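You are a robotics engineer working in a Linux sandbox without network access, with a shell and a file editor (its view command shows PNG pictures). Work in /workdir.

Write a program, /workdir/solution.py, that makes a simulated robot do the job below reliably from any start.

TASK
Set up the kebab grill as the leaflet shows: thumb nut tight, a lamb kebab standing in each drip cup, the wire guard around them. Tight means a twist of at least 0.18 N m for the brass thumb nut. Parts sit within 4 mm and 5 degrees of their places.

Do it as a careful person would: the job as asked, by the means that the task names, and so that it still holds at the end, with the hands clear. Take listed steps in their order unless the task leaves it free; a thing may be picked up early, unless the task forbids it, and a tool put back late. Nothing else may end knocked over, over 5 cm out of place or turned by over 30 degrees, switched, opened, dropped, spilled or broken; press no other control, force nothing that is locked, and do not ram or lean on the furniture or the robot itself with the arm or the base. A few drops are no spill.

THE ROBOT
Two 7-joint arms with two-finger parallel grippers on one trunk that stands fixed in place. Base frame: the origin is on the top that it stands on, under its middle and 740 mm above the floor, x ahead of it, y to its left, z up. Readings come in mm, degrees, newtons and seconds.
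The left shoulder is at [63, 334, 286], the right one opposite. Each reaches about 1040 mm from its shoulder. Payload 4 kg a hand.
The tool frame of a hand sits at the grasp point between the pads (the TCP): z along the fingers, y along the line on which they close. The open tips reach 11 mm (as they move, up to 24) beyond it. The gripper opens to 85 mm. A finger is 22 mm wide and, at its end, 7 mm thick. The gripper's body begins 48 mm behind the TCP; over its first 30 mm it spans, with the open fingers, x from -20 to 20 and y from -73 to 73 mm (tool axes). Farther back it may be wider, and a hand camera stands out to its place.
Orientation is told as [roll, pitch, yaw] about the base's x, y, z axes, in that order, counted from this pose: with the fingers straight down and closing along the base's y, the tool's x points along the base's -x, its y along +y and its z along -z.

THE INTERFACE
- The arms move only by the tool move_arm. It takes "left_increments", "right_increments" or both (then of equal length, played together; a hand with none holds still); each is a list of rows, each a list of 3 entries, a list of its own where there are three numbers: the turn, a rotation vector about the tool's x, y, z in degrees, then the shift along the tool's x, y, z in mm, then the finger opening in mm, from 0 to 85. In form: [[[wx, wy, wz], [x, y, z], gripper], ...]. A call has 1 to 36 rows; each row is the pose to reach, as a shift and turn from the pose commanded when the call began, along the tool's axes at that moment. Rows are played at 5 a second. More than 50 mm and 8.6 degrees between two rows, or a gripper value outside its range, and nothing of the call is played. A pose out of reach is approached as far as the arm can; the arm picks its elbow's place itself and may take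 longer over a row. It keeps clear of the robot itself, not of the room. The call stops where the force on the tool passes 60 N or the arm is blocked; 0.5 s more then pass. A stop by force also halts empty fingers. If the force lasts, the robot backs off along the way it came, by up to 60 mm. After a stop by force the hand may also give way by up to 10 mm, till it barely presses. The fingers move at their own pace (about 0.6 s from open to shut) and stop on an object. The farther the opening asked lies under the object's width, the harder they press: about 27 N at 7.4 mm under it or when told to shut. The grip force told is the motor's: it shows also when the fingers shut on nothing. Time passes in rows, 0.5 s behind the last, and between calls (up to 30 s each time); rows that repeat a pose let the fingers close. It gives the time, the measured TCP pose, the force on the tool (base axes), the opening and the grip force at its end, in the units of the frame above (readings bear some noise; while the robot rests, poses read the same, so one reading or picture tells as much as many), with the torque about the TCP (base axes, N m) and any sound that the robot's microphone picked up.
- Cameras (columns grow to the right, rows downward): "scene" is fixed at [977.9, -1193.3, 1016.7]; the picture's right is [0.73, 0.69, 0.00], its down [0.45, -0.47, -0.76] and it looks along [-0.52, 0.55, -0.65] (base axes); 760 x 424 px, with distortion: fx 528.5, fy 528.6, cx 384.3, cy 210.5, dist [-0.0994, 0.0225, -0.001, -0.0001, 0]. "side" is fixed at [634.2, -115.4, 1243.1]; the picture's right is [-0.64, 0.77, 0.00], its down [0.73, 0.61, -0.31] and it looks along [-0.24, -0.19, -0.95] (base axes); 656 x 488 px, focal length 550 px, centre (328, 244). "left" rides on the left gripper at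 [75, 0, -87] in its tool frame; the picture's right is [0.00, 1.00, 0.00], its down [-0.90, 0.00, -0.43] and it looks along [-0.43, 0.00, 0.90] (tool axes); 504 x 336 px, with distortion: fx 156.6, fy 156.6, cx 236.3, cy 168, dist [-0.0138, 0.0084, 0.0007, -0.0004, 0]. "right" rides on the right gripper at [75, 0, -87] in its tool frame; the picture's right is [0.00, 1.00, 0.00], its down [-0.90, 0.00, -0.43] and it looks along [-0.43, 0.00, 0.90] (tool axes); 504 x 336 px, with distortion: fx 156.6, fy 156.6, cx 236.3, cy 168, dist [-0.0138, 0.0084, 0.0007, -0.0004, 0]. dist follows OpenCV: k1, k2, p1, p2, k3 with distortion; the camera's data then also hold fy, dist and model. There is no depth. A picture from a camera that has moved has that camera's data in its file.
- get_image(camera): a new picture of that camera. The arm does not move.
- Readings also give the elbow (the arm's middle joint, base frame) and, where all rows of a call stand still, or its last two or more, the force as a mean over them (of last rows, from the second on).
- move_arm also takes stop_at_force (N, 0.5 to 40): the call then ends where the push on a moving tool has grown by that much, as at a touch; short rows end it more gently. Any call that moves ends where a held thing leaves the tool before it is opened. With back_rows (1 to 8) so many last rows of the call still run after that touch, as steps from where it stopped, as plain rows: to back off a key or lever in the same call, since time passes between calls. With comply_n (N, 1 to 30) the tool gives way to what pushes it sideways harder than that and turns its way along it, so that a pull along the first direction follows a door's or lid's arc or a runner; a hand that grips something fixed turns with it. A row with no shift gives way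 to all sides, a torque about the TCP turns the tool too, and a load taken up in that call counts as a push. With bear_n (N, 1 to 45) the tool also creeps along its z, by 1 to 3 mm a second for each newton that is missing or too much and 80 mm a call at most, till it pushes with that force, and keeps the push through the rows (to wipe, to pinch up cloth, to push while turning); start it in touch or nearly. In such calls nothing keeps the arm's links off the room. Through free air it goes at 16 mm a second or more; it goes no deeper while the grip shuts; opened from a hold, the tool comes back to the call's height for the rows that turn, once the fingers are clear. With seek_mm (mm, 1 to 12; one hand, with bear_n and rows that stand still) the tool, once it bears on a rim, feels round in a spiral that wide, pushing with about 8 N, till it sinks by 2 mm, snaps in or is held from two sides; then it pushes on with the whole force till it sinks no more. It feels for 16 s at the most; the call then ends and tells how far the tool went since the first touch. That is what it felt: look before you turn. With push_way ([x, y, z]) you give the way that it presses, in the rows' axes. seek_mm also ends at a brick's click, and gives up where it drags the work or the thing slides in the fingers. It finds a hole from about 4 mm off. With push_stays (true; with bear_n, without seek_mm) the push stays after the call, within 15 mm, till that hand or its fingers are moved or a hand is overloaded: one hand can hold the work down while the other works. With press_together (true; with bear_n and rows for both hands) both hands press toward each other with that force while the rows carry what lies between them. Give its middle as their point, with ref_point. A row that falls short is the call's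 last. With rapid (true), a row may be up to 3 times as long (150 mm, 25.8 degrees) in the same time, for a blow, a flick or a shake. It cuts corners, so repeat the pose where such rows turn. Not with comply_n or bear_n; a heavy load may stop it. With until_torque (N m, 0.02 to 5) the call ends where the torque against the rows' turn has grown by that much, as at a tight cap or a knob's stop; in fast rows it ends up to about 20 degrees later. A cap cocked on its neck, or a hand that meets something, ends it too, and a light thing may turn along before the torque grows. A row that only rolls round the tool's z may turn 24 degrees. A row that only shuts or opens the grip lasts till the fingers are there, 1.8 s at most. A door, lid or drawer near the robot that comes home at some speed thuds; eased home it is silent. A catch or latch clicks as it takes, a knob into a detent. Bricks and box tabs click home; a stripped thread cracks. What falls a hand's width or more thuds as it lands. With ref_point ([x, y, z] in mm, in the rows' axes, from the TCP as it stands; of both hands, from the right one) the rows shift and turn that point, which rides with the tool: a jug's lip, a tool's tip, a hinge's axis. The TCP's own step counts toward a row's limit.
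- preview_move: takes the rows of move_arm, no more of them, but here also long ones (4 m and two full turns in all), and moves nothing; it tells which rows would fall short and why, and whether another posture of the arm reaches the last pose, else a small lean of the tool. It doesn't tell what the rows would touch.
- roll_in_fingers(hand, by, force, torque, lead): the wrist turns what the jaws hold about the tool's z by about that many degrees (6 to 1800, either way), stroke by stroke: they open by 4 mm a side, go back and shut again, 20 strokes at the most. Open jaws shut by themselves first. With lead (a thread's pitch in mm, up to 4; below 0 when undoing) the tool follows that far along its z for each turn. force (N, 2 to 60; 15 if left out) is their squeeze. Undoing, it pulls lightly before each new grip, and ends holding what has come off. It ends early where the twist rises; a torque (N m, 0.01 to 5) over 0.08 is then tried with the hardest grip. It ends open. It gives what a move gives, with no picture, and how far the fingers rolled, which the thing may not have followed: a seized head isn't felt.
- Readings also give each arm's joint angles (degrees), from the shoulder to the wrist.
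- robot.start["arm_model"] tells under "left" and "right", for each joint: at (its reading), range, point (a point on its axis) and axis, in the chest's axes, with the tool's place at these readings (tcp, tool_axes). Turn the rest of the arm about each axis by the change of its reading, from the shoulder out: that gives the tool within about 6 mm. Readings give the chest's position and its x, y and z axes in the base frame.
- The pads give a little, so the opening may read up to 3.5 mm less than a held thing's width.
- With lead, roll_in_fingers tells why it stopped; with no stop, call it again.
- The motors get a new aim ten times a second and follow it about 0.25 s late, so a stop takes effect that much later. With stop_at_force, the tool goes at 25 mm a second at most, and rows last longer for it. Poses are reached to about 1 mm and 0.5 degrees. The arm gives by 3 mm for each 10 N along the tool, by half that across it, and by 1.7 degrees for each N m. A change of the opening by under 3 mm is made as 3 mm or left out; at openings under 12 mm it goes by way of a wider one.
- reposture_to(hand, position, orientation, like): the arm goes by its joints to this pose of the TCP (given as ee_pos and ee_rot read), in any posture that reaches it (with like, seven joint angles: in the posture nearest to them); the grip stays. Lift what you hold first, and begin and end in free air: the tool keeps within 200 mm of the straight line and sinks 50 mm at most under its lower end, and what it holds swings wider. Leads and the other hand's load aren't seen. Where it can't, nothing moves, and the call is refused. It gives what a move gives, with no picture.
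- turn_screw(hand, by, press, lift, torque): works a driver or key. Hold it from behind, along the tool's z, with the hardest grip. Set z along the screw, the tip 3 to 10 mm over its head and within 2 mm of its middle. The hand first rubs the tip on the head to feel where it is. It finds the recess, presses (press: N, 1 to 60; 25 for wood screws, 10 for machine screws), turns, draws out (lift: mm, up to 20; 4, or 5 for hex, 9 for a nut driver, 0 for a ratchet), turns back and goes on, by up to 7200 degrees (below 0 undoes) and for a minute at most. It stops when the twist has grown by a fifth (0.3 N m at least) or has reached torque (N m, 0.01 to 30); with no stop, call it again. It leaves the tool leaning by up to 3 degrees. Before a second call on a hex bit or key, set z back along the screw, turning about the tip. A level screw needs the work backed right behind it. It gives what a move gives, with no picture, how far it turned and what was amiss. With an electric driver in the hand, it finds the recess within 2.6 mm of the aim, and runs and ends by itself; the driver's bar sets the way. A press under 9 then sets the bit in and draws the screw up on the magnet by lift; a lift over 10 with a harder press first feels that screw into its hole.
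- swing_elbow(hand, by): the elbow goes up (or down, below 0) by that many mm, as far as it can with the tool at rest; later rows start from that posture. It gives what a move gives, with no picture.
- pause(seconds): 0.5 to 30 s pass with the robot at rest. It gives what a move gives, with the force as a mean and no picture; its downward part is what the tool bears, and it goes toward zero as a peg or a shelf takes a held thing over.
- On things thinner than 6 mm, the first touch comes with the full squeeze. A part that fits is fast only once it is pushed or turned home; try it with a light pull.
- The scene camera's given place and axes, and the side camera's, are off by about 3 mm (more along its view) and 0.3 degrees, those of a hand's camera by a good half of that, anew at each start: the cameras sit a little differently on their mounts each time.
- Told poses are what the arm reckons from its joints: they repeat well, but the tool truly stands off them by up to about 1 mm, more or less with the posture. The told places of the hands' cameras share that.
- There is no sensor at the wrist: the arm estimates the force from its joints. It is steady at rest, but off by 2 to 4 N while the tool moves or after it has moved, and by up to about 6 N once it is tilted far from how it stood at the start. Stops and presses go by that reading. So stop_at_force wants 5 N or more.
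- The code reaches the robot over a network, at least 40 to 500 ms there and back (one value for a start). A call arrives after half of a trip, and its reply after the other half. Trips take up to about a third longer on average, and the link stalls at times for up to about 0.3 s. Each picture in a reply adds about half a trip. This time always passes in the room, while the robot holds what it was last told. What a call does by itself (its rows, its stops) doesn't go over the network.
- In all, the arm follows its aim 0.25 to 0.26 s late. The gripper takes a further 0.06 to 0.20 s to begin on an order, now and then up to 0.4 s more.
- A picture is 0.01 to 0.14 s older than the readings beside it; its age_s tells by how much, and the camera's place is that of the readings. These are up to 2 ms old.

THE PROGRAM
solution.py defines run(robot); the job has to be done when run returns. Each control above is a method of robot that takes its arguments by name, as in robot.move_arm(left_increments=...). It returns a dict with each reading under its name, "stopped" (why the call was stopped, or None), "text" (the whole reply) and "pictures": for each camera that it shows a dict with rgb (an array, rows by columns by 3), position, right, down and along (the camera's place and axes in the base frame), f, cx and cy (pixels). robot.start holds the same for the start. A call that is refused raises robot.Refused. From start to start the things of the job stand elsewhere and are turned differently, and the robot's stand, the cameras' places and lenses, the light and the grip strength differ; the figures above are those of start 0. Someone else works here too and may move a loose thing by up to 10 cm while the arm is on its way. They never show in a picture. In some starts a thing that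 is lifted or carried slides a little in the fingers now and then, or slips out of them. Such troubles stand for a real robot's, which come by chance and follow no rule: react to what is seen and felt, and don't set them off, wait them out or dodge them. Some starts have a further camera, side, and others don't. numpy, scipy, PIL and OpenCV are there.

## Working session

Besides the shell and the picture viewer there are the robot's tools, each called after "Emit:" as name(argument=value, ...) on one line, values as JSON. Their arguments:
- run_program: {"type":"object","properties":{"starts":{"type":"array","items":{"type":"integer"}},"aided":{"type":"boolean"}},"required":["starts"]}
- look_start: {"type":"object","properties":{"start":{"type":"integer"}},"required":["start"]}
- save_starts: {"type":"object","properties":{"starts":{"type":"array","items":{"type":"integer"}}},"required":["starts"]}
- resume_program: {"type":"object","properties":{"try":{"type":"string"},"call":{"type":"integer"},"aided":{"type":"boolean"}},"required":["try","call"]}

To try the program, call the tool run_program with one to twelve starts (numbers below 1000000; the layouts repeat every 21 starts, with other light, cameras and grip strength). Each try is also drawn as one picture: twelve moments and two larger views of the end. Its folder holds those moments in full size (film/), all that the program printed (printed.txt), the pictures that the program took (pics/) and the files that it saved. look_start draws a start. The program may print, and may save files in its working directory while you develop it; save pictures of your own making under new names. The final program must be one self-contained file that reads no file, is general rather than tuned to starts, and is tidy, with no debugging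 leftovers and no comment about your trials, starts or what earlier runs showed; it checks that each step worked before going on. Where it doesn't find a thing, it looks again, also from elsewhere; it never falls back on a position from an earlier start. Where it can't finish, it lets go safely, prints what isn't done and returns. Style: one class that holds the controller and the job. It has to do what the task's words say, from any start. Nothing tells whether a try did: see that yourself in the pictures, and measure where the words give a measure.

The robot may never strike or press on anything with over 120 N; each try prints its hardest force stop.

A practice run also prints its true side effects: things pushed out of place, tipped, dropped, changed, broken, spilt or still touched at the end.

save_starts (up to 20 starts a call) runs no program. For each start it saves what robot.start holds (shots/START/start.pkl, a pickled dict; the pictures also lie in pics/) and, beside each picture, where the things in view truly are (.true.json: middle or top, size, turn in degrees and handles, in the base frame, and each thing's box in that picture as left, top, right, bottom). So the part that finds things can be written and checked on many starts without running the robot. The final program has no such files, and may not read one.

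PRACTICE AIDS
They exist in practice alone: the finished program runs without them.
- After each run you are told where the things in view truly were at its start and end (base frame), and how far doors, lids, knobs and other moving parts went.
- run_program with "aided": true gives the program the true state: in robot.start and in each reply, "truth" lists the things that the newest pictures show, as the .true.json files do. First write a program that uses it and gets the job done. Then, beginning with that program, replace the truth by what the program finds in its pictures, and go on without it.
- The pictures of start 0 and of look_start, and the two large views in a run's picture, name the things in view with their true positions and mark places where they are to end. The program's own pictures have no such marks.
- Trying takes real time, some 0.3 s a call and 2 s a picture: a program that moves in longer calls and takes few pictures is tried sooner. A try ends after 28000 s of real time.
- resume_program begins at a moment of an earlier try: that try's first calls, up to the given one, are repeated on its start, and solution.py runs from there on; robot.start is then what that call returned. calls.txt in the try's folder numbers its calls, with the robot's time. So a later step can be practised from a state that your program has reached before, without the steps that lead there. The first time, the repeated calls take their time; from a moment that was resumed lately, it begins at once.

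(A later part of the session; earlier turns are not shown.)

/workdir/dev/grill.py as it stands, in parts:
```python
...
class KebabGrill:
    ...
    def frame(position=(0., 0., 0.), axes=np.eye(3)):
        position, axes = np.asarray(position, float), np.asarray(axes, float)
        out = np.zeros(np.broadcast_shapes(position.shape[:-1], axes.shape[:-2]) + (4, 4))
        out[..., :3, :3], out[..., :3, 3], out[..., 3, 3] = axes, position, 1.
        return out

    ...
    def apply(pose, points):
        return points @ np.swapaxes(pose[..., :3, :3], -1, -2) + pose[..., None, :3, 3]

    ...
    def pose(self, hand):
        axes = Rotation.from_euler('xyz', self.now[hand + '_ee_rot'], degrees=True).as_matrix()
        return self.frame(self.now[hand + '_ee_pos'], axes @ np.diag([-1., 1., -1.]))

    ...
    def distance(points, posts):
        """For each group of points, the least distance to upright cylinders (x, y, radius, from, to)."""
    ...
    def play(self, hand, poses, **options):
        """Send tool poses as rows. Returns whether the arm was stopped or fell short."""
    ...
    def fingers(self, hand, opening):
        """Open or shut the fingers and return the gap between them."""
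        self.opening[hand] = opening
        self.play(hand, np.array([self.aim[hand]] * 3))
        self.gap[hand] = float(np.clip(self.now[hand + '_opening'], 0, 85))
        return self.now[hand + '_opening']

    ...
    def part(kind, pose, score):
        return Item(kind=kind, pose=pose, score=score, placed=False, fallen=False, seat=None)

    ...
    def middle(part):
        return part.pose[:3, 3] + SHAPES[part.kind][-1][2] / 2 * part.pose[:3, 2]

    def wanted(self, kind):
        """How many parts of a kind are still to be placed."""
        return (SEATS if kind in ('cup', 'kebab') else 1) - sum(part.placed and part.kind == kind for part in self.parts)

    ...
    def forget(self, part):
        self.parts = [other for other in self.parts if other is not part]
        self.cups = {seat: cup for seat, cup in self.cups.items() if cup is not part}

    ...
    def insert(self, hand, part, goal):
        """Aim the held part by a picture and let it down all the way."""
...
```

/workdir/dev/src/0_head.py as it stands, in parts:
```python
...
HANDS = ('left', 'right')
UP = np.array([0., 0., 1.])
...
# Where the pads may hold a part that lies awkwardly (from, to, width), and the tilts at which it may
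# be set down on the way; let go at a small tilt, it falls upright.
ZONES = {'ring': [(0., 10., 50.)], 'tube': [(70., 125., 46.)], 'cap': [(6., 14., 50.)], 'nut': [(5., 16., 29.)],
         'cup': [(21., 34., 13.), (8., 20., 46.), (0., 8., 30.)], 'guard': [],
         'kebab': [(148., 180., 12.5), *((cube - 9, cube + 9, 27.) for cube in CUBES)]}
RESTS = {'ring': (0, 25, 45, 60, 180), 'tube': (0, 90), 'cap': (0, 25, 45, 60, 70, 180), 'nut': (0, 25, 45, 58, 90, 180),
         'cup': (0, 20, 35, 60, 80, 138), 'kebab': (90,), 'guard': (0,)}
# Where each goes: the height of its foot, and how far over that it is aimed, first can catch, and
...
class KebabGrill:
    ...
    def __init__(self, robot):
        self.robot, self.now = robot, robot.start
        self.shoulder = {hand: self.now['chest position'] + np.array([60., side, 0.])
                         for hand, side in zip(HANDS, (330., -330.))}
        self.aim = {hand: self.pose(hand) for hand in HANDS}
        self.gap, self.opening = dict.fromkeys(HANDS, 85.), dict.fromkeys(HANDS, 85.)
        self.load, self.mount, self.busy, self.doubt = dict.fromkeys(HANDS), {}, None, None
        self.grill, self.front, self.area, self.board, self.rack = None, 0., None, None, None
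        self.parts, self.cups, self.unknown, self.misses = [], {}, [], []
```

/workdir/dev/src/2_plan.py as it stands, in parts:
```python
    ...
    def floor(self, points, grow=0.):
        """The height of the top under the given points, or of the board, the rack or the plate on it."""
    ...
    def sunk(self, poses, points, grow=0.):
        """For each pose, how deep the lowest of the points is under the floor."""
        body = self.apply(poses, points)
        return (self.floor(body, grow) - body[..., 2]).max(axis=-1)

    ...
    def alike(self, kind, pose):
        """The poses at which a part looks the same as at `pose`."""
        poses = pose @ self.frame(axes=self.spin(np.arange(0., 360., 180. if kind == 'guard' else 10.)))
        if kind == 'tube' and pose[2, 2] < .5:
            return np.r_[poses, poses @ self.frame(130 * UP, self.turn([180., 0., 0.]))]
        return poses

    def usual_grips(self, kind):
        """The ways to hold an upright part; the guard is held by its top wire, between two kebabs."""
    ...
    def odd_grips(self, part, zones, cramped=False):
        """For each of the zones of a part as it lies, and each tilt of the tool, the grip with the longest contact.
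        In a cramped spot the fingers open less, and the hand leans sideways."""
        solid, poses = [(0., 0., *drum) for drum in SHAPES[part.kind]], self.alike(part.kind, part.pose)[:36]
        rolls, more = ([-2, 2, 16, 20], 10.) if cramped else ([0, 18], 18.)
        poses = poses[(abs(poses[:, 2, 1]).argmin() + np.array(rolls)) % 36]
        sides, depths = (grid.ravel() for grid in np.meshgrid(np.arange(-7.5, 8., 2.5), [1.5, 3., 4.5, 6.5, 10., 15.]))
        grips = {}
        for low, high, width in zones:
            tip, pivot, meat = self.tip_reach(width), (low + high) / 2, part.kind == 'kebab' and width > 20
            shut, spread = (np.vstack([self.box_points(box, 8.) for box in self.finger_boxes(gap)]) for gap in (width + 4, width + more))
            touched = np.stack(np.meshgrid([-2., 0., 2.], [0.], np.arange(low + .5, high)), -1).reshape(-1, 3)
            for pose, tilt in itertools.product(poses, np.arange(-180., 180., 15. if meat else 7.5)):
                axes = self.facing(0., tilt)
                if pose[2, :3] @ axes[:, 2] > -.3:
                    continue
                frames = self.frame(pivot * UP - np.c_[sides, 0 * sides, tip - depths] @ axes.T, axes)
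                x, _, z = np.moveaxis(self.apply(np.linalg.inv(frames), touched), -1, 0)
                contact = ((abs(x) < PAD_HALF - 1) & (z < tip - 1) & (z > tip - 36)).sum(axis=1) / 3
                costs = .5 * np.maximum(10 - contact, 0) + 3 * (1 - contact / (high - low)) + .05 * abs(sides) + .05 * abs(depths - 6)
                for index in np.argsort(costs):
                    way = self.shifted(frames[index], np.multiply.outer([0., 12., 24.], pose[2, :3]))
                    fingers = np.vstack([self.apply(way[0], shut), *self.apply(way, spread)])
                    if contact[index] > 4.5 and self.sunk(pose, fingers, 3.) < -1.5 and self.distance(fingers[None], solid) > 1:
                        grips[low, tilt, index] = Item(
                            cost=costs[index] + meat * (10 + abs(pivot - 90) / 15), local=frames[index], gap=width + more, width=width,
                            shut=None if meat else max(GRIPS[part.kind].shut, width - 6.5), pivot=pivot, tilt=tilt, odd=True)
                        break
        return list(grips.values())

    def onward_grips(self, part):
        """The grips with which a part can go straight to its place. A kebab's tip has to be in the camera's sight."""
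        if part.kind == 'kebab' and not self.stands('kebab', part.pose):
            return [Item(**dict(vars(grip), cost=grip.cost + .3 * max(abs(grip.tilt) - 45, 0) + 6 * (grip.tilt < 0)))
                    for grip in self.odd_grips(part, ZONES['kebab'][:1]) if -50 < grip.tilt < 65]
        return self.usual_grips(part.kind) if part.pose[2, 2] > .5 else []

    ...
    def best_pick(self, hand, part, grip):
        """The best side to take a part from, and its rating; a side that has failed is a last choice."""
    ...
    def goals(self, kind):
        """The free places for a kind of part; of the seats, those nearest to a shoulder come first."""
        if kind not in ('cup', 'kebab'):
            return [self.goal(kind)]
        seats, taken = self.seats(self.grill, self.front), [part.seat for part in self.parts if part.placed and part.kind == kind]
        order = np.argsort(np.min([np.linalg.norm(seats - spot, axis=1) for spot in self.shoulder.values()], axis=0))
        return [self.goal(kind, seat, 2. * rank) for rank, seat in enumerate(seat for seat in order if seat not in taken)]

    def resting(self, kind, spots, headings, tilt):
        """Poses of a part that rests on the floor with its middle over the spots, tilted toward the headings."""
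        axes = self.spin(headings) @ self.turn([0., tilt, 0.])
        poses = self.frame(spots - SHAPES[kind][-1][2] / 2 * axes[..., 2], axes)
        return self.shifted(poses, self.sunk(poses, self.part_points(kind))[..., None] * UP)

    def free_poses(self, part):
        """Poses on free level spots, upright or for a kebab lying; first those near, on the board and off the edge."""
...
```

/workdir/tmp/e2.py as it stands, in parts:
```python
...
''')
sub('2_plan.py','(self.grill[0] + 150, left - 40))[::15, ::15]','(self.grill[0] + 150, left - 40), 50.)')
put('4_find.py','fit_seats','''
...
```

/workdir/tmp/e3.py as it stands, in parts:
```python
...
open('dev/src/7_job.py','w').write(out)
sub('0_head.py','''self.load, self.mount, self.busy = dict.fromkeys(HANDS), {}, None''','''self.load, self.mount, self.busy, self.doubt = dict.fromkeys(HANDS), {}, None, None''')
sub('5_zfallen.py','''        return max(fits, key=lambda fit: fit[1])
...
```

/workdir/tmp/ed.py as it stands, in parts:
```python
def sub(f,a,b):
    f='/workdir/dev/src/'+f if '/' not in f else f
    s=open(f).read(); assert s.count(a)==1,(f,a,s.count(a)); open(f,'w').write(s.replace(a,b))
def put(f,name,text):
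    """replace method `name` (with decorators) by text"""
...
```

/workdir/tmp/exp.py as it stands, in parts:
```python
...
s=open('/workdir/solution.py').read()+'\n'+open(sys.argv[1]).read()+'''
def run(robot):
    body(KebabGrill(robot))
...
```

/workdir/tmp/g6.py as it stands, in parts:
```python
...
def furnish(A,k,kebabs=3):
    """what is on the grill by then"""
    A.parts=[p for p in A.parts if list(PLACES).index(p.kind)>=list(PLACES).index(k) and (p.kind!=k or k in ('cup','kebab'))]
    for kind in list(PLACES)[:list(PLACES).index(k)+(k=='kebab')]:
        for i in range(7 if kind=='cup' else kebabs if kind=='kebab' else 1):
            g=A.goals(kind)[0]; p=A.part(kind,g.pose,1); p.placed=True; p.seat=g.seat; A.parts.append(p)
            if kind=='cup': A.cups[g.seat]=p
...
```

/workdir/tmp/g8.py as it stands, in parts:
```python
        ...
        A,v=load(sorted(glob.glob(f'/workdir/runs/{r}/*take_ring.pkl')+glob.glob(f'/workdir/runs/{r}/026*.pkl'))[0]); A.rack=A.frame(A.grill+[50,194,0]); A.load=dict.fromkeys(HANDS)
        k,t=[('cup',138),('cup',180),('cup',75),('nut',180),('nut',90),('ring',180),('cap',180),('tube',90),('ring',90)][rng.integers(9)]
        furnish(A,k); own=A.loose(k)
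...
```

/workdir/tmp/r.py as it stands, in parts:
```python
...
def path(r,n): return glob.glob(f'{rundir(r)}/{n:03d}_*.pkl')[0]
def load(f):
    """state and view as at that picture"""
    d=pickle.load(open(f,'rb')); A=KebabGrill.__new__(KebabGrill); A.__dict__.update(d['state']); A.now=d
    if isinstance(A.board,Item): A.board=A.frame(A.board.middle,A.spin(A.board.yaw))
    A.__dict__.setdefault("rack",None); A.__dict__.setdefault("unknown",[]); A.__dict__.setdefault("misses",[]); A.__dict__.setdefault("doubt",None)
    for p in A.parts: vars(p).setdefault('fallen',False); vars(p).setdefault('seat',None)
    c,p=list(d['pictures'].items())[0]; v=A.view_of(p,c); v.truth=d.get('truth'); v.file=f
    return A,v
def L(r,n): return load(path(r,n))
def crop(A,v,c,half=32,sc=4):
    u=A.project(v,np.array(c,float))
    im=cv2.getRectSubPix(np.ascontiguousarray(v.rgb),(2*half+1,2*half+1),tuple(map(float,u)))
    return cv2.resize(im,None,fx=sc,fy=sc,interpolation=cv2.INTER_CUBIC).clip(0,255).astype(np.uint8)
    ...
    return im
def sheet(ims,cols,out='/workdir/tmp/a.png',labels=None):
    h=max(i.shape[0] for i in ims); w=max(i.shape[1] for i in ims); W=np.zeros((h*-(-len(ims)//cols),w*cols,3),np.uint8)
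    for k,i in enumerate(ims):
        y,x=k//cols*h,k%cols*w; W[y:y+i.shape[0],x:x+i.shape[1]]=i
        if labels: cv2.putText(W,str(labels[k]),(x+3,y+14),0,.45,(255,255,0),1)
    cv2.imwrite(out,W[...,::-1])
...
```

```bash
cd /workdir && python - <<'EOF'
import sys; sys.path.insert(0,'/workdir/tmp')
from ed import *
sub('0_head.py','''# be set down on the way; let go at a small tilt, it falls upright.''','''# be set down on the way, the better ones first: let go at one of the first group, it falls upright.''')
sub('0_head.py','''RESTS = {'ring': (0, 25, 45, 60, 180), 'tube': (0, 90), 'cap': (0, 25, 45, 60, 70, 180), 'nut': (0, 25, 45, 58, 90, 180),
         'cup': (0, 20, 35, 60, 80, 138), 'kebab': (90,), 'guard': (0,)}''','''RESTS = {'ring': [(0, 25, 45, 60), (66,), (180,)], 'cap': [(0, 25, 45, 60, 70), (78,), (180,)],
         'nut': [(0, 25, 45, 58), (66, 90), (180,)], 'cup': [(0, 20, 35), (60, 80), (138,)],
         'tube': [(0,), (90,)], 'kebab': [(90,)], 'guard': [(0,)]}''')
put('2_plan.py','relay','''
    def stopovers(self, part, goals):
        """A few free spots from which a hand can take the part on to one of the goals."""
        start, stops, grips = part.pose, [], None
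        for part.pose in self.free_poses(part)[:80]:
            if all(np.linalg.norm(stop.pose[:3, 3] - part.pose[:3, 3]) > 80 for stop in stops) and len(stops) < 7:
                grips = grips or self.onward_grips(part)
                plan = self.plan(part, grips, goals)
                if plan and plan.score > 2:
                    stops.append(Item(pose=part.pose, spot=self.middle(part) * [1, 1, 0], cost=4 + len(stops) / 2 - plan.score / 4))
        part.pose = start
        return stops

    def relay(self, part, goals):
        """A plan that sets a part down in the open and more upright, so that another grip can take it on."""
        kind, stops, headings = part.kind, self.stopovers(part, goals), np.arange(0., 360., 10.)
        for cramped in (False, True):
            grips = self.odd_grips(part, ZONES[kind], cramped) + (self.usual_grips(kind) if part.pose[2, 2] > .5 else [])
            for tilts in RESTS[kind]:
                plan = self.plan(part, grips, [
                    Item(poses=self.alike(kind, stop.pose) if kind == 'kebab' else
                         np.concatenate([self.resting(kind, stop.spot, headings, side) for side in {tilt, -tilt}]),
                         drop=45., spread=40. if kind == 'cup' else 20., cost=stop.cost + .12 * (tilt - tilts[0]), final=False)
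                    for tilt in tilts for stop in stops if np.linalg.norm((stop.spot - self.middle(part))[:2]) > 30 or tilt < 100])
                if plan:
                    return plan
        return None
''')
EOF
python dev/build.py; cd tmp; sed -i "s/\[('cup',138),('cup',180),('cup',75),('nut',180),('nut',90),('ring',180),('cap',180),('tube',90),('ring',90)\]\[rng.integers(9)\]/eval(sys.argv[3])[i%len(eval(sys.argv[3]))]/" g8.py; C="[('cup',180),('nut',180),('ring',180),('cap',180)]"; (python g8.py 1 12 "$C" > o1.txt & python g8.py 2 12 "$C" > o2.txt; wait); cat o1.txt o2.txt | sort -k2,3
```

```text
start0 cap 180 [ 118.5 -392.3] 180(w50 0>0 s12) 180(w50 8>8 s11) 180(w50 8>8 s11) 180(w50 8>8 s11) 180(w50 8>8 s11) 16s
start11 cap 180 [  12.8 -189. ] 180(w50 7>8 s12) 180(w50 0>0 s12) 180(w50 0>0 s13) 180(w50 0>0 s12) 180(w50 0>0 s13) 26s
start11 cap 180 [  65.4 -151.3] 180(w50 0>0 s11) 180(w50 0>0 s12) 180(w50 0>0 s13) 180(w50 0>0 s12) 180(w50 0>0 s13) 25s
start16 cap 180 [ -37.  -366.1] 180(w50 23>23 s10) 180(w50 0>0 s11) 180(w50 0>0 s11) 180(w50 0>0 s11) 180(w50 0>0 s11) 16s
start16 cap 180 [ -62.9 -347.7] 180(w50 23>23 s-1) 180(w50 0>0 s11) 180(w50 0>0 s11) 180(w50 0>0 s11) 180(w50 0>0 s11) 17s
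start5 cap 180 [  94.3 -118.8] 180(w50 0>0 s12) 180(w50 8>8 s10) 180(w50 8>8 s12) 180(w50 8>8 s10) 180(w50 8>8 s12) 40s
start0 cup 180 [ 129.7 -375.3] 60(w46 52>68 s3) 0(w46 23>53 s15) done12 21s
start11 cup 180 [ -68.2 -315.1] 60(w46 52>68 s12) 20(w46 0>55 s11) done14 22s
start13 cup 180 [ -31.5 -132.5] 80(w46 45>55 s4) 0(w46 30>45 s15) done14 16s
start16 cup 180 [ 109.2 -238.9] 60(w46 52>68 s4) 20(w46 8>48 s12) done15 17s
start3 cup 180 [  40.5 -218.6] 60(w46 52>68 s12) 20(w46 20>48 s10) done13 28s
start3 cup 180 [ 183.7 -393.8] 60(w46 52>68 s12) 20(w46 20>48 s10) done13 32s
start11 nut 180 [   9.7 -127.2] FAIL 3s
start11 nut 180 [  34.4 -179.9] 66(w29 52>62 s4) 25(w29 13>50 s10) done12 21s
start11 nut 180 [-77.  -71.7] 58(w29 60>62 s-9) done12 12s
start16 nut 180 [ 110.4 -376.7] 90(w29 45>45 s5) 45(w29 0>45 s8) done11 17s
start16 nut 180 [-103.1 -116.5] 90(w29 60>30 s4) 45(w29 0>45 s8) done11 13s
start8 nut 180 [ 164.1 -147.5] 90(w29 45>45 s6) 25(w29 18>50 s9) done12 17s
start11 ring 180 [-127.7 -198.2] 180(w50 38>38 s14) 180(w50 38>38 s13) 180(w50 38>38 s14) 180(w50 38>38 s13) 180(w50 38>38 s13) 24s
start16 ring 180 [  75.8 -147.1] 60(w50 52>68 s-8) done10 4s
start16 ring 180 [ -29.9 -273.1] 66(w50 45>69 s-2) done8 4s
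start3 ring 180 [-117.3 -176.2] 66(w50 45>69 s12) done10 4s
start5 ring 180 [  25.4 -179.4] 66(w50 60>54 s3) done9 9s
start8 ring 180 [ -39.3 -193.6] 66(w50 52>62 s1) done10 4s
```

```bash
cd /workdir && python - <<'EOF'
import sys; sys.path.insert(0,'/workdir/tmp')
from ed import *
sub('2_plan.py','contact[index] > 4.5','contact[index] > 3')
sub('2_plan.py','np.arange(-7.5, 8., 2.5)','np.linspace(-9., 9., 9)')
sub('2_plan.py',"""for tilt in tilts for stop in stops if np.linalg.norm((stop.spot - self.middle(part))[:2]) > 30 or tilt < 100])""",
"""for tilt in tilts for stop in stops if tilt < 100 or not any(np.hypot(*(stop.spot - spot)[:2]) < 40 for spot in self.tried)])""")
sub('2_plan.py',"""        for cramped in (False, True):
""","""        self.tried.append(self.middle(part))
        for cramped in (False, True):
""")
sub('0_head.py',"self.parts, self.cups, self.unknown, self.misses = [], {}, [], []","self.parts, self.cups, self.unknown, self.misses, self.tried = [], {}, [], [], []")
EOF
sed -i 's/A.__dict__.setdefault("doubt",None)/A.__dict__.setdefault("doubt",None); A.__dict__.setdefault("tried",[])/' tmp/r.py
python dev/build.py; cd tmp; C="[('ring',180),('cap',180),('cap',180)]"; (python g8.py 1 9 "$C" > o1.txt & python g8.py 2 9 "$C" > o2.txt; wait); cat o1.txt o2.txt | sort -k2,3; cat > g9.py <<'EOF'
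from g8 import *
for r,t,d in (('032_start11',180,(9.7,-127.2)),('033_start5',90,(81.6,-117.5))):
    A,v=load(sorted(glob.glob(f'/workdir/runs/{r}/*take_ring.pkl')+glob.glob(f'/workdir/runs/{r}/026*.pkl'))[0]); A.rack=A.frame(A.grill+[50,194,0]); A.load=dict.fromkeys(HANDS)
    furnish(A,'nut')
    for az in (0,45,90,135):
        p=A.part('nut',A.resting('nut',A.grill+[*d,0],np.array(float(az)),t),1); p.fallen=True; A.parts.append(p)
        G=A.odd_grips(p,ZONES['nut'])
        print(r,A.middle(p),len(G),max(A.best_pick(h,p,g)[0] for g in G for h in HANDS) if G else None,len(A.stopovers(p,A.goals('nut'))),[(q.kind,round(np.linalg.norm(A.middle(q)-A.middle(p)))) for q in A.parts if np.linalg.norm(A.middle(q)-A.middle(p))<110]); A.forget(p)
EOF
python g9.py
```

```text
start11 cap 180 [  34.4 -179.9] 70(w50 52>58 s-11) done15 5s
start11 cap 180 [  51.4 -439.3] 70(w50 60>50 s-6) done15 8s
start11 cap 180 [  68.  -165.9] 70(w50 52>58 s-11) done15 7s
start13 cap 180 [ -58.6 -410.7] 70(w50 52>58 s-8) done16 3s
start16 cap 180 [  21.6 -425.7] 70(w50 52>58 s-10) done16 4s
start16 cap 180 [  98.9 -408.2] 70(w50 52>58 s-14) done16 5s
start16 cap 180 [ -37.5 -260.8] 70(w50 45>65 s-13) done16 4s
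start16 cap 180 [ -62.9 -347.7] 70(w50 52>58 s-2) done16 3s
start3 cap 180 [ -27.1 -284.9] 70(w50 45>65 s-1) done15 3s
start5 cap 180 [  38.7 -102.4] 70(w50 52>58 s-11) done15 12s
start5 cap 180 [ -39.3 -193.6] 70(w50 60>50 s-11) done14 9s
start5 cap 180 [ -91.8 -206.8] 70(w50 60>50 s-11) done14 9s
start0 ring 180 [ -80.5 -281.3] 66(w50 45>69 s1) done10 4s
start13 ring 180 [ -31.5 -132.5] 60(w50 52>68 s-10) done10 4s
start13 ring 180 [ 109.2 -238.9] 180(w50 0>0 s13) 180(w50 0>0 s14) 66(w50 60>54 s2) done10 13s
start16 ring 180 [ -29.9 -273.1] 66(w50 45>69 s-2) done8 4s
start3 ring 180 [ 183.7 -393.8] 60(w50 52>68 s7) done10 6s
start5 ring 180 [  82.7 -291.4] 180(w50 23>23 s1) 180(w50 45>45 s13) 180(w50 8>8 s8) 180(w50 8>8 s12) 180(w50 23>23 s7) 30s
032_start11 [253.9  72.3   8. ] 0 None 7 [('nut', 0)]
032_start11 [253.9  72.3   8. ] 0 None 7 [('nut', 0)]
032_start11 [253.9  72.3   8. ] 25 8.33416494560123 7 [('nut', 0)]
032_start11 [253.9  72.3   8. ] 0 None 7 [('nut', 0)]
033_start5 [ 326.9 -116.4   14.7] 22 3.099987609772306 7 [('nut', 0)]
033_start5 [ 326.9 -116.4   14.7] 28 -2.755584716796875 7 [('nut', 0)]
033_start5 [ 326.9 -116.4   14.7] 28 7.701008712773293 7 [('nut', 0)]
033_start5 [ 326.9 -116.4   14.7] 32 14.50315933227539 7 [('nut', 0)]
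```

```bash
cd /workdir && python - <<'EOF'
import sys; sys.path.insert(0,'/workdir/tmp')
from ed import *
sub('0_head.py',"(66,), (180,)]","(66,), (85,), (180,)]")
sub('2_plan.py',"([-2, 2, 16, 20], 10.)","([-2, 0, 2, 16, 18, 20], 10.)")
sub('2_plan.py',"""                    if contact[index] > 3 and self.sunk(pose, fingers, 3.) < -1.5 and self.distance(fingers[None], solid) > 1:""",
"""                    if contact[index] > 3 and self.apply(pose, fingers)[:, 2].min() > floor and self.distance(fingers[None], solid) > 1:""")
sub('2_plan.py',"""            shut, spread = (np""","""            floor = self.floor(self.apply(part.pose, pivot * UP[None]), -3.)[0] + 1.5
            shut, spread = (np""")
EOF
python dev/build.py; cat > tmp/b2.py <<'EOF'
def body(A):
    """the whole job, with parts let go on the way as practice"""
    import os
    rng=np.random.default_rng(int(A.now['left_ee_pos'][0]*10)%1000+SEED)
    left=dict(DROPS); K=type(A); play=K.play; state={'n':None}
    lift=K.lift
    def lift2(s,hand,part,grip):
        state['n']=None
        if left.get(part.kind,0)>0 and not part.fallen and rng.random()<left[part.kind]/s.wanted(part.kind)*1.5:
            left[part.kind]-=1; state['n']=int(rng.integers(2,11))
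        return lift(s,hand,part,grip)
    def play2(s,hand,poses,**o):
        if state['n'] is None or not s.load[hand]: return play(s,hand,poses,**o)
        n=state['n']
        if len(poses)<n: state['n']-=len(poses); return play(s,hand,poses,**o)
        state['n']=None; play(s,hand,poses[:n],**o)
        part=s.load[hand]; print('DROP',part.kind,(s.pose(hand)@part.hold)[:3,3].round(),'t',round(s.now['time']))
        s.fingers(hand,part.grip.width+5); s.fingers(hand,part.grip.shut); s.now['stopped']='let go'
        return True
    K.lift=lift2; K.play=play2
    A.run()
SEED=0
DROPS={'cup':2,'kebab':3,'nut':1}
EOF
python tmp/exp.py tmp/b2.py
```

```text
(no output)
```

Emit:
run_program(starts=[5,13,19], aided=true)

```text
start 5: the program ran to its end; ended at 1916 s after 624 calls; force stops 0; side effects: none; picture: runs/034_start5/film.png
truly, at the start (base frame, mm): orange grill base middle [245.0, 0.0, 102.0], turned 90.0 degrees; ceramic ring middle [215.0, -179.0, 19.0], turned 90.0 degrees; glass tube middle [274.0, -487.0, 65.0], turned -142.0 degrees; tube cap middle [152.0, -268.0, 9.0], turned 178.0 degrees; drip cup middle [401.0, -390.0, 27.0], turned -177.0 degrees; lamb kebab middle [383.0, 171.0, 100.0], turned 90.0 degrees; drip cup middle [372.0, -493.0, 17.0], turned 128.0 degrees; lamb kebab middle [323.0, 168.0, 100.0], turned 140.0 degrees; drip cup middle [375.0, -253.0, 27.0], turned 90.0 degrees; lamb kebab middle [263.0, 171.0, 100.0], turned -170.0 degrees; drip cup middle [436.0, -151.0, 21.0], turned -103.0 degrees; lamb kebab middle [207.0, 167.0, 100.0], turned -120.0 degrees; drip cup middle [279.0, -397.0, 27.0], turned 94.0 degrees; lamb kebab middle [357.0, 219.0, 100.0], turned -70.0 degrees; drip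 cup middle [176.0, -341.0, 27.0], turned -175.0 degrees; lamb kebab middle [297.0, 223.0, 100.0], turned -20.0 degrees
truly, at the end (base frame, mm): orange grill base middle [245.0, 0.0, 102.0], turned 90.0 degrees; ceramic ring middle [245.0, 1.0, 57.0], turned -90.0 degrees; glass tube middle [245.0, 1.0, 123.0], turned -104.0 degrees; tube cap middle [244.0, 0.0, 189.0], turned 69.0 degrees; drip cup middle [401.0, -390.0, 27.0], turned -177.0 degrees; lamb kebab middle [383.0, 171.0, 100.0], turned 90.0 degrees; drip cup middle [372.0, -493.0, 17.0], turned 128.0 degrees; lamb kebab middle [323.0, 168.0, 100.0], turned 140.0 degrees; drip cup middle [375.0, -253.0, 27.0], turned 90.0 degrees; lamb kebab middle [263.0, 171.0, 100.0], turned -170.0 degrees; drip cup middle [436.0, -151.0, 21.0], turned -103.0 degrees; lamb kebab middle [207.0, 167.0, 100.0], turned -120.0 degrees; drip cup middle [292.0, -398.0, 27.0], turned 94.0 degrees; lamb kebab middle [357.0, 219.0, 100.0], turned -70.0 degrees; drip cup middle [176.0, -341.0, 27.0], turned -175.0 degrees; lamb kebab middle [297.0, 223.0, 100.0], turned -20.0 degrees
DROP nut [ 287. -395.  113.] t 357
Not done: 1 nut, 7 cup, 7 kebab, 1 guard (no hand gets a grip on a nut)

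start 13: the program ran to its end; ended at 1626 s after 582 calls; force stops 0; side effects: none; picture: runs/034_start13/film.png
truly, at the start (base frame, mm): orange grill base middle [345.0, -300.0, 102.0], turned 90.0 degrees; ceramic ring middle [315.0, -479.0, 19.0], turned 90.0 degrees; glass tube middle [362.0, -693.0, 75.0], turned -137.0 degrees; tube cap middle [279.0, -550.0, 17.0], turned 163.0 degrees; drip cup middle [233.0, -630.0, 17.0], turned 138.0 degrees; lamb kebab middle [483.0, -129.0, 100.0], turned 90.0 degrees; drip cup middle [443.0, -627.0, 27.0], turned -139.0 degrees; lamb kebab middle [423.0, -132.0, 100.0], turned 140.0 degrees; drip cup middle [509.0, -557.0, 27.0], turned -88.0 degrees; lamb kebab middle [363.0, -129.0, 100.0], turned -170.0 degrees; drip cup middle [533.0, -486.0, 22.0], turned -129.0 degrees; lamb kebab middle [307.0, -133.0, 100.0], turned -120.0 degrees; drip cup middle [477.0, -728.0, 27.0], turned 1.0 degrees; lamb kebab middle [457.0, -81.0, 100.0], turned -70.0 degrees; drip cup middle [327.0, -781.0, 17.0], turned 70.0 degrees; lamb kebab middle [397.0, -77.0, 100.0], turned -20.0 degrees
truly, at the end (base frame, mm): orange grill base middle [345.0, -300.0, 102.0], turned 90.0 degrees; ceramic ring middle [345.0, -299.0, 57.0], turned 159.0 degrees; glass tube middle [345.0, -300.0, 123.0], turned 142.0 degrees; tube cap middle [344.0, -301.0, 189.0], turned -154.0 degrees; drip cup middle [233.0, -630.0, 17.0], turned 138.0 degrees; lamb kebab middle [483.0, -129.0, 100.0], turned 90.0 degrees; drip cup middle [443.0, -627.0, 27.0], turned -139.0 degrees; lamb kebab middle [427.0, -131.0, 100.0], turned 140.0 degrees; drip cup middle [509.0, -557.0, 27.0], turned -88.0 degrees; lamb kebab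 middle [363.0, -129.0, 100.0], turned -170.0 degrees; drip cup middle [533.0, -486.0, 22.0], turned -129.0 degrees; lamb kebab middle [307.0, -133.0, 100.0], turned -120.0 degrees; drip cup middle [477.0, -728.0, 27.0], turned 1.0 degrees; lamb kebab middle [457.0, -81.0, 100.0], turned -70.0 degrees; drip cup middle [327.0, -781.0, 17.0], turned 70.0 degrees; lamb kebab middle [397.0, -77.0, 100.0], turned -20.0 degrees
DROP nut [ 372. -531.  134.] t 251
Not done: 1 nut, 7 cup, 7 kebab, 1 guard (no hand gets a grip on a nut)

start 19: the program ran to its end; ended at 681 s after 298 calls; force stops 0; side effects: none; picture: runs/034_start19/film.png
truly, at the start (base frame, mm): orange grill base middle [245.0, -250.0, 102.0], turned 90.0 degrees; ceramic ring middle [215.0, -429.0, 19.0], turned 90.0 degrees; glass tube middle [221.0, -678.0, 75.0], turned -169.0 degrees; tube cap middle [215.0, -503.0, 17.0], turned 90.0 degrees; drip cup middle [433.0, -599.0, 22.0], turned -108.0 degrees; lamb kebab middle [383.0, -79.0, 100.0], turned 90.0 degrees; drip cup middle [433.0, -700.0, 18.0], turned 5.0 degrees; lamb kebab middle [323.0, -82.0, 100.0], turned 140.0 degrees; drip cup middle [375.0, -503.0, 27.0], turned 90.0 degrees; lamb kebab middle [263.0, -79.0, 100.0], turned -170.0 degrees; drip cup middle [428.0, -340.0, 17.0], turned 107.0 degrees; lamb kebab middle [207.0, -83.0, 100.0], turned -120.0 degrees; drip cup middle [311.0, -611.0, 27.0], turned 74.0 degrees; lamb kebab middle [357.0, -31.0, 100.0], turned -70.0 degrees; drip cup middle [149.0, -695.0, 17.0], turned -120.0 degrees; lamb kebab middle [297.0, -27.0, 100.0], turned -20.0 degrees
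truly, at the end (base frame, mm): orange grill base middle [245.0, -250.0, 102.0], turned 90.0 degrees; ceramic ring middle [245.0, -249.0, 57.0], turned 130.0 degrees; glass tube middle [244.0, -248.0, 123.0], turned 41.0 degrees; tube cap middle [245.0, -249.0, 189.0], turned 100.0 degrees; drip cup middle [433.0, -599.0, 22.0], turned -108.0 degrees; lamb kebab middle [383.0, -79.0, 100.0], turned 90.0 degrees; drip cup middle [433.0, -700.0, 18.0], turned 4.0 degrees; lamb kebab middle [323.0, -82.0, 100.0], turned 140.0 degrees; drip cup middle [375.0, -503.0, 27.0], turned 90.0 degrees; lamb kebab middle [263.0, -79.0, 100.0], turned -170.0 degrees; drip cup middle [428.0, -340.0, 17.0], turned 107.0 degrees; lamb kebab middle [207.0, -83.0, 100.0], turned -120.0 degrees; drip cup middle [311.0, -611.0, 27.0], turned 74.0 degrees; lamb kebab middle [357.0, -31.0, 100.0], turned -70.0 degrees; drip cup middle [149.0, -695.0, 17.0], turned -120.0 degrees; lamb kebab middle [297.0, -27.0, 100.0], turned -20.0 degrees
DROP nut [ 298. -574.  121.] t 264
Not done: 1 nut, 7 cup, 7 kebab, 1 guard (no hand gets a grip on a nut)
```

```bash
cd /workdir && for s in 5 13 19; do echo "#### $s"; awk '/choose nut/{f=1} f' runs/034_start$s/log.txt | grep -v track | head -24 | cut -c1-210; done
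```

```text
#### 5
[334|29] == choose nut[ 134.2 -461.1   -0.9]/7 seat None right score 11.0 lean 33>30 
[344|30] examine [39] nut[ 136.7 -460.     0. ]/0 moved [2.5 1.1 0.9] [92.]
[346|30] examine [39, 40] nut[ 136.8 -460.1    0. ]/0 moved [ 0.1 -0.1  0. ] [92. 91.]
[355|30] take ok op 29.6 F [2.1, -0.1, -2.1] stop 
[360|30] !! follow raised RuntimeError('the right hand was stopped on its way (let go)')
[364|30] -- unload 40 nut[ 286.6 -395.1  113.3]/20
[374|31] -- gone cup[ 277.6 -397.     9.4]/2 [12.  8. 14.  6.]
[374|33] anyhow [41, 44, 42] cup[ 291.6 -398.2   11.5]/1 mid [ 291.6 -398.    28.5] 0.66
[374|34] anyhow [41, 44] cup[  68.3 -688.8   32.2]/132 mid [  64.8 -676.7   20.8] 0.27
[374|36] anyhow [43, 42, 41] cup[ 405.2 -120.7   25. ]/93 mid [ 420.  -129.    24.1] 0.05
[374|38] anyhow [42, 41, 43] cup[ 373.9 -494.6    2.6]/8 mid [ 372.1 -493.    19.5] 0.68
[374|40] anyhow [43, 42, 41] cup[ 434.9 -395.9   29.7]/109 mid [ 420.9 -388.    24.1] 0.01
[374|42] anyhow [42, 41, 43] cup[ 363.2 -644.3   29.7]/141 mid [ 366.2 -654.6   16.5] -0.75
[404|46] anyhow [45, 46, 47] cup[ 290.9 -399.1   10.9]/3 mid [ 291.7 -398.7   27.9] 0.57
[404|47] anyhow [42, 43, 41] nut[ 359.1 -398.8    9.5]/2 mid [ 359.2 -399.1   17.5] 0.71
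[404|48] anyhow [42, 41, 43] nut[ 365.5 -662.     8. ]/47 mid [ 365.2 -656.1   13.5] 0.46
[404|49] anyhow [42, 41, 43] nut[ 408.3 -667.8    6.8]/38 mid [ 406.3 -663.2   13.1] 0.43
[404|50] anyhow [43, 44, 42] nut[ 320.3 -252.1   24.1]/85 mid [ 312.3 -251.9   24.8] 0.26
[404|50] anyhow [43, 42] nut[ 480.8 -117.1   20.5]/113 mid [ 473.4 -117.2   17.4] 0.38
[404|51] anyhow [43, 42] nut[ 480.5 -159.4   21.7]/112 mid [ 473.1 -159.5   18.8] 0.40
[434|53] anyhow [48, 49, 50] nut[ 359.5 -399.1    9.3]/0 mid [ 359.5 -399.1   17.3] 0.62
[434|53] -- search [ 285.  -392.9  120.8] 50 fallen ['cup[ 290.9 -399.1   10.9]/3', 'nut[ 359.5 -399.1    9.3]/0'] missing []
[434|53] == choose nut[ 359.5 -399.1    9.3]/0 seat None right score 7.6 lean 30>30 
[442|53] examine [51] nut[ 360.6 -397.3    7.1]/6 moved [ 1.2  1.8 -2.1] [92.]
#### 13
[236|27] == choose nut[ 337.7 -616.     8.9]/2 seat None right score 13.0 lean 2>0 
[239|28] examine [39] nut[ 339.1 -616.6   10. ]/0 moved [ 1.5 -0.6  1.1] [86.]
[240|28] examine [39, 40] nut[ 339.1 -616.7   10. ]/0 moved [-0.1 -0.1  0. ] [85. 92.]
[250|28] take ok op 30.0 F [-0.7, -0.6, -0.9] stop 
[255|28] !! follow raised RuntimeError('the right hand was stopped on its way (let go)')
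[257|28] -- unload 40 nut[ 372.6 -531.5  133.4]/0
[264|29] -- gone kebab[ 308.5 -134.6   10. ]/0 [0. 2.]
[264|31] anyhow [43, 42] cup[ 536.6 -485.6   33.1]/155 mid [ 529.4 -485.    17.7] 0.33
[264|33] anyhow [44, 43, 41] cup[ 339.8 -300.8   71.2]/86 mid [ 322.8 -301.1   72.5] 0.26
[264|35] anyhow [42, 41, 43] cup[ 469.7 -712.7   37.4]/109 mid [ 476.7 -727.3   32. ] 0.36
[264|36] anyhow [41, 44, 42] cup[ 228.9 -630.3    2.2]/9 mid [ 231.3 -629.5   19. ] 0.63
[264|38] anyhow [44, 43, 41] cup[ 333.1 -378.    82. ]/167 mid [ 332.6 -374.2   65.4] -0.13
[264|40] anyhow [41, 42, 44] cup[ 325.1 -789.4    8.4]/41 mid [ 327.3 -778.6   21.3] 0.49
[291|44] anyhow [45, 46, 47] cup[ 232.1 -629.8    1.3]/2 mid [ 232.5 -629.5   18.3] 0.61
[305|48] anyhow [48, 49, 50] cup[ 325.6 -780.1    1.4]/2 mid [ 326.  -780.7   18.3] 0.65
[328|52] anyhow [51, 52, 53] cup[ 525.8 -486.1    7.3]/26 mid [ 533.3 -486.1   22.5] 0.44
[345|56] anyhow [54, 55, 56] cup[ 475.6 -728.7   11.1]/4 mid [ 476.2 -727.8   28.1] 0.60
[345|58] anyhow [44, 43, 41] nut[ 343.2 -507.9    9.4]/0 mid [ 343.2 -507.9   17.4] 0.74
[345|59] anyhow [43, 44, 42] nut[ 401.5 -393.4   12.6]/77 mid [ 397.4 -386.8   14.3] 0.31
[345|60] anyhow [44, 43, 41] nut[ 342.8 -410.9   12.1]/81 mid [ 342.7 -403.    13.4] 0.30
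[345|61] anyhow [43, 42] nut[ 579.2 -497.    21.6]/113 mid [ 571.8 -497.    18.5] 0.38
[345|62] anyhow [44, 41, 42] nut[ 272.3 -356.    17.1]/92 mid [ 266.2 -361.1   16.7] 0.33
[345|63] anyhow [43, 42] nut[ 524.8 -538.    12.6]/71 mid [ 528.4 -531.4   15.1] 0.21
[370|65] anyhow [57, 58, 59] nut[ 343.8 -507.8    8.5]/0 mid [ 343.8 -507.8   16.5] 0.61
#### 19
[246|27] == choose nut[ 299.2 -698.8    1.4]/12 seat None right score 11.9 lean 27>15 
[252|27] examine [39] nut[ 298.  -702.3    0. ]/0 moved [-1.2 -3.5 -1.4] [86.]
[254|28] examine [39, 40] nut[ 298.1 -702.3    0. ]/0 moved [0.1 0.  0. ] [87. 83.]
[262|28] take ok op 27.6 F [0.0, -0.4, 0.4] stop 
[267|28] !! follow raised RuntimeError('the right hand was stopped on its way (let go)')
[270|28] -- unload 40 nut[ 298.3 -573.5  120.6]/0
[279|30] anyhow [44, 41, 43] nut[ 296.7 -563.4   20. ]/57 mid [ 302.1 -567.4   24.3] 0.54
[279|31] anyhow [43, 44, 42] nut[ 309.2 -317.8   20.9]/116 mid [ 313.8 -323.4   17.4] 0.37
[279|32] anyhow [44, 43, 41] nut[ 237.4 -342.4   21.7]/113 mid [ 236.7 -349.7   18.5] 0.36
[279|33] anyhow [42, 43] nut[ 481.9 -621.8   20.8]/109 mid [ 474.3 -621.8   18.1] 0.39
[279|34] anyhow [43, 42] nut[ 483.7 -352.3   21. ]/111 mid [ 476.2 -352.3   18.1] 0.36
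[279|34] anyhow [42, 43] nut[ 482.  -586.2   20.8]/109 mid [ 474.5 -586.3   18.2] 0.38
[307|37] anyhow [45, 46, 47] nut[ 296.1 -564.9   18.8]/54 mid [ 301.8 -568.1   23.5] 0.58
[307|37] -- search [ 298.3 -573.5  128.6] 47 fallen ['nut[ 296.1 -564.9   18.8]/54'] missing []
[307|47] !! choose raised RuntimeError('no hand gets a grip on a nut')
[331|50] anyhow [48, 51, 49] nut[ 303.5 -567.7   13.6]/12 mid [ 304.4 -569.1   21.4] 0.53
[331|51] anyhow [51, 50, 48] nut[ 308.  -319.1   21.5]/116 mid [ 312.5 -324.8   18. ] 0.37
[331|52] anyhow [51, 50, 48] nut[ 243.8 -342.3   21.3]/113 mid [ 243.8 -349.7   18.2] 0.35
[331|53] anyhow [49, 50] nut[ 481.6 -618.5   20.8]/109 mid [ 474.1 -618.3   18.1] 0.38
[331|53] anyhow [50, 49] nut[ 484.2 -349.1   20.4]/110 mid [ 476.6 -349.    17.7] 0.38
[331|54] anyhow [49, 50] nut[ 482.5 -584.8   20.7]/109 mid [ 474.9 -584.8   18.1] 0.38
[360|56] anyhow [52, 53, 54] nut[ 296.4 -564.6   18.4]/54 mid [ 301.9 -568.1   23.1] 0.59
[360|56] -- search [ 301.8 -568.1   23.5] 54 fallen ['nut[ 296.4 -564.6   18.4]/54'] missing []
[360|67] !! choose raised RuntimeError('no hand gets a grip on a nut')
```

```bash
cd /workdir && for s in 5 13; do echo "#### $s"; awk '/choose nut/{f=1} f' runs/034_start$s/log.txt | grep -v -E "track|anyhow" | sed -n '9,30p' | cut -c1-190; done; grep parts runs/034_start13/log.txt | cut -c1-900; cd tmp; python - <<'EOF'
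from r import *
ims=[]
for r,ns,c in (('034_start5',(48,51,52),[359,-399,17]),('034_start13',(57,60,61),[343,-508,17]),('034_start19',(45,46,47),[302,-568,23])):
    for n in ns:
        A,v=L(r,n); ims.append(crop(A,v,c,50,3))
sheet(ims,3)
EOF
```

```text
#### 5
[434|53] == choose nut[ 359.5 -399.1    9.3]/0 seat None right score 7.6 lean 30>30 
[442|53] examine [51] nut[ 360.6 -397.3    7.1]/6 moved [ 1.2  1.8 -2.1] [92.]
[444|53] examine [51, 52] nut[ 361.4 -398.1    8.7]/8 moved [ 0.7 -0.8  1.6] [91. 66.]
[457|53] !! take raised RuntimeError('the fingers did not get hold of the nut')
[489|63] -- search [ 360.3 -398.2   16.6] 59 fallen ['cup[ 290.9 -399.1   10.9]/3', 'nut[ 311.3 -324.2    9.3]/0'] missing []
[489|63] == choose nut[ 311.3 -324.2    9.3]/0 seat None right score 11.8 lean 15>15 
[496|64] examine [60] nut[ 312.2 -323.9   10. ]/0 moved [0.9 0.3 0.7] [86.]
[498|64] examine [60, 61] nut[ 312.3 -324.1   10. ]/0 moved [ 0.1 -0.2  0. ] [85. 77.]
[507|64] take ok op 29.1 F [0.5, 1.0, -0.5] stop 
[514|64] hold 62 foot moved [ 3.3 -0.4 -1.1] turned [ 0. 12. -0.] 51
[525|64] lower height 3.6 op 28.0 F [-0.2, 0.8, -0.1] stop stopped in row 8 (right han !! HIGH
[531|64] lower height 4.0 op 28.0 F [-1.2, 0.6, -2.6] stop stopped in row 9 (right han !! HIGH
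[538|64] seek ['the right tool went since the first touch: [-0.3, 1.9, -9.1]'] op 27.5 F [-1.2, 2.9, -1.0] stop stopped in row 3 (right hand): it sank and bears again, or is held from two si
[539|64] lower height -5.3 op 27.5 F [-1.3, 2.3, 3.0] stop  
[945|64] tight False [244.3, -0.7, 256.4] [36.8, 15.1, -31.2, 101.3, 9.9, 66.1, 30.8]
[947|64] !! bring raised RuntimeError('the nut does not sit as it should')
[1087|87] -- search [244.    2.1 204. ] 78 fallen ['cup[ 290.9 -399.1   10.9]/3', 'nut[312.9   0.8  47.9]/5'] missing []
[1087|102] !! choose raised RuntimeError('no hand gets a grip on a nut')
[1255|124] -- search [312.3   0.4  55.9] 94 fallen ['cup[ 290.9 -399.1   10.9]/3', 'nut[228.9  66.6  48.9]/12'] missing []
[1255|144] !! choose raised RuntimeError('no hand gets a grip on a nut')
[1290|146] -- gone kebab[380.5 172.5  10. ]/0 [30. 42.]
[1452|174] -- search [230.6  66.7  56.7] 116 fallen ['cup[ 290.9 -399.1   10.9]/3', 'nut[229.4  66.8  48.4]/8'] missing ['kebab']
#### 13
[370|65] == choose nut[ 343.8 -507.8    8.5]/0 seat None right score 11.9 lean 15>15 
[376|65] examine [60] nut[ 343.3 -508.    10. ]/0 moved [-0.4 -0.3  1.5] [85.]
[377|66] examine [60, 61] nut[ 344.5 -508.7    8. ]/6 moved [ 1.2 -0.6 -2. ] [91. 77.]
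[385|66] take ok op 29.2 F [1.2, -0.3, -1.4] stop 
[388|66] hold 62 foot moved [ 0.1 -0.2  0.1] turned [0. 0. 0.] 53
[394|66] lower height 1.1 op 29.2 F [-0.9, 0.0, 1.5] stop stopped in row 10 (right han 
[401|66] lower height -6.6 op 29.2 F [-0.1, -0.4, 5.9] stop  
[832|66] tight False [345.4, -299.8, 251.4] [6.3, 0.9, 0.2, 116.7, 0.2, 62.0, 2.7]
[833|66] !! bring raised RuntimeError('the nut does not sit as it should')
[922|86] -- search [ 344.8 -299.2  204. ] 78 fallen ['cup[ 525.8 -486.1    7.3]/26', 'nut[ 412.4 -299.4   47.9]/4'] missing []
[922|96] !! choose raised RuntimeError('no hand gets a grip on a nut')
[1014|115] -- search [ 412.2 -300.    55.9] 94 fallen ['cup[ 525.8 -486.1    7.3]/26', 'nut[ 412.2 -300.1   47.4]/1'] missing []
[1014|124] !! choose raised RuntimeError('no hand gets a grip on a nut')
[1113|141] -- search [ 412.1 -300.2   55.4] 110 fallen ['cup[ 525.8 -486.1    7.3]/26', 'nut[ 282.9 -331.3   48.4]/10'] missing []
[1113|151] !! choose raised RuntimeError('no hand gets a grip on a nut')
[1134|152] -- gone kebab[ 420.9 -132.3   10. ]/0 [60.  0.]
[1274|181] -- search [ 283.  -329.9   56.3] 138 fallen ['cup[ 525.8 -486.1    7.3]/26', 'nut[ 282.6 -331.6   48.7]/12'] missing ['kebab']
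[1274|193] !! choose raised RuntimeError('no hand gets a grip on a nut')
[1420|218] -- search [ 283.8 -330.5   56.6] 160 fallen ['cup[ 525.8 -486.1    7.3]/26', 'nut[ 103.2 -358.3   14.7]/89'] missing ['kebab']
[1420|229] !! choose raised RuntimeError('no hand gets a grip on a nut')
[1458|235] -- search [  96.5 -353.9   14.9] 167 fallen ['cup[ 525.8 -486.1    7.3]/26', 'nut[ 284.  -270.7   47.4]/1'] missing ['kebab']
[1458|245] !! choose raised RuntimeError('no hand gets a grip on a nut')
[113|24] parts ([394.0, -590.0], 0) ([395.0, -104.0], -1) kebab[ 308.5 -134.6   10. ]/0:1.13 kebab[336.4 -75.6  10. ]/0:1.11 kebab[398.9 -75.7  10. ]/0:1.04 kebab[458.4 -83.1  10. ]/0:1.00 kebab[ 420.9 -132.3   10. ]/0:0.99 kebab[ 480.4 -126.9   10. ]/0:0.96 cap[ 277.3 -549.2   11. ]/3:0.88 kebab[ 361.1 -127.4   10. ]/0:0.83 ring[ 313.6 -477.6   11.2]/3:0.80 nut[ 337.7 -616.     8.9]/2:0.80 cup[ 476.2 -728.6    9.8]/3:0.80 cup[ 325.5 -780.7    0.1]/3:0.78 cup[ 393.9 -550.6    8.6]/3:0.73 cup[ 230.4 -629.8    0.5]/3:0.73 cup[ 442.5 -625.1    8.3]/2:0.72 tube[ 361.3 -692.4    9.7]/0:0.69 cup[ 508.2 -556.7   11.3]/1:0.68 guard[371.2 119.5   0.5]/1:0.51
```

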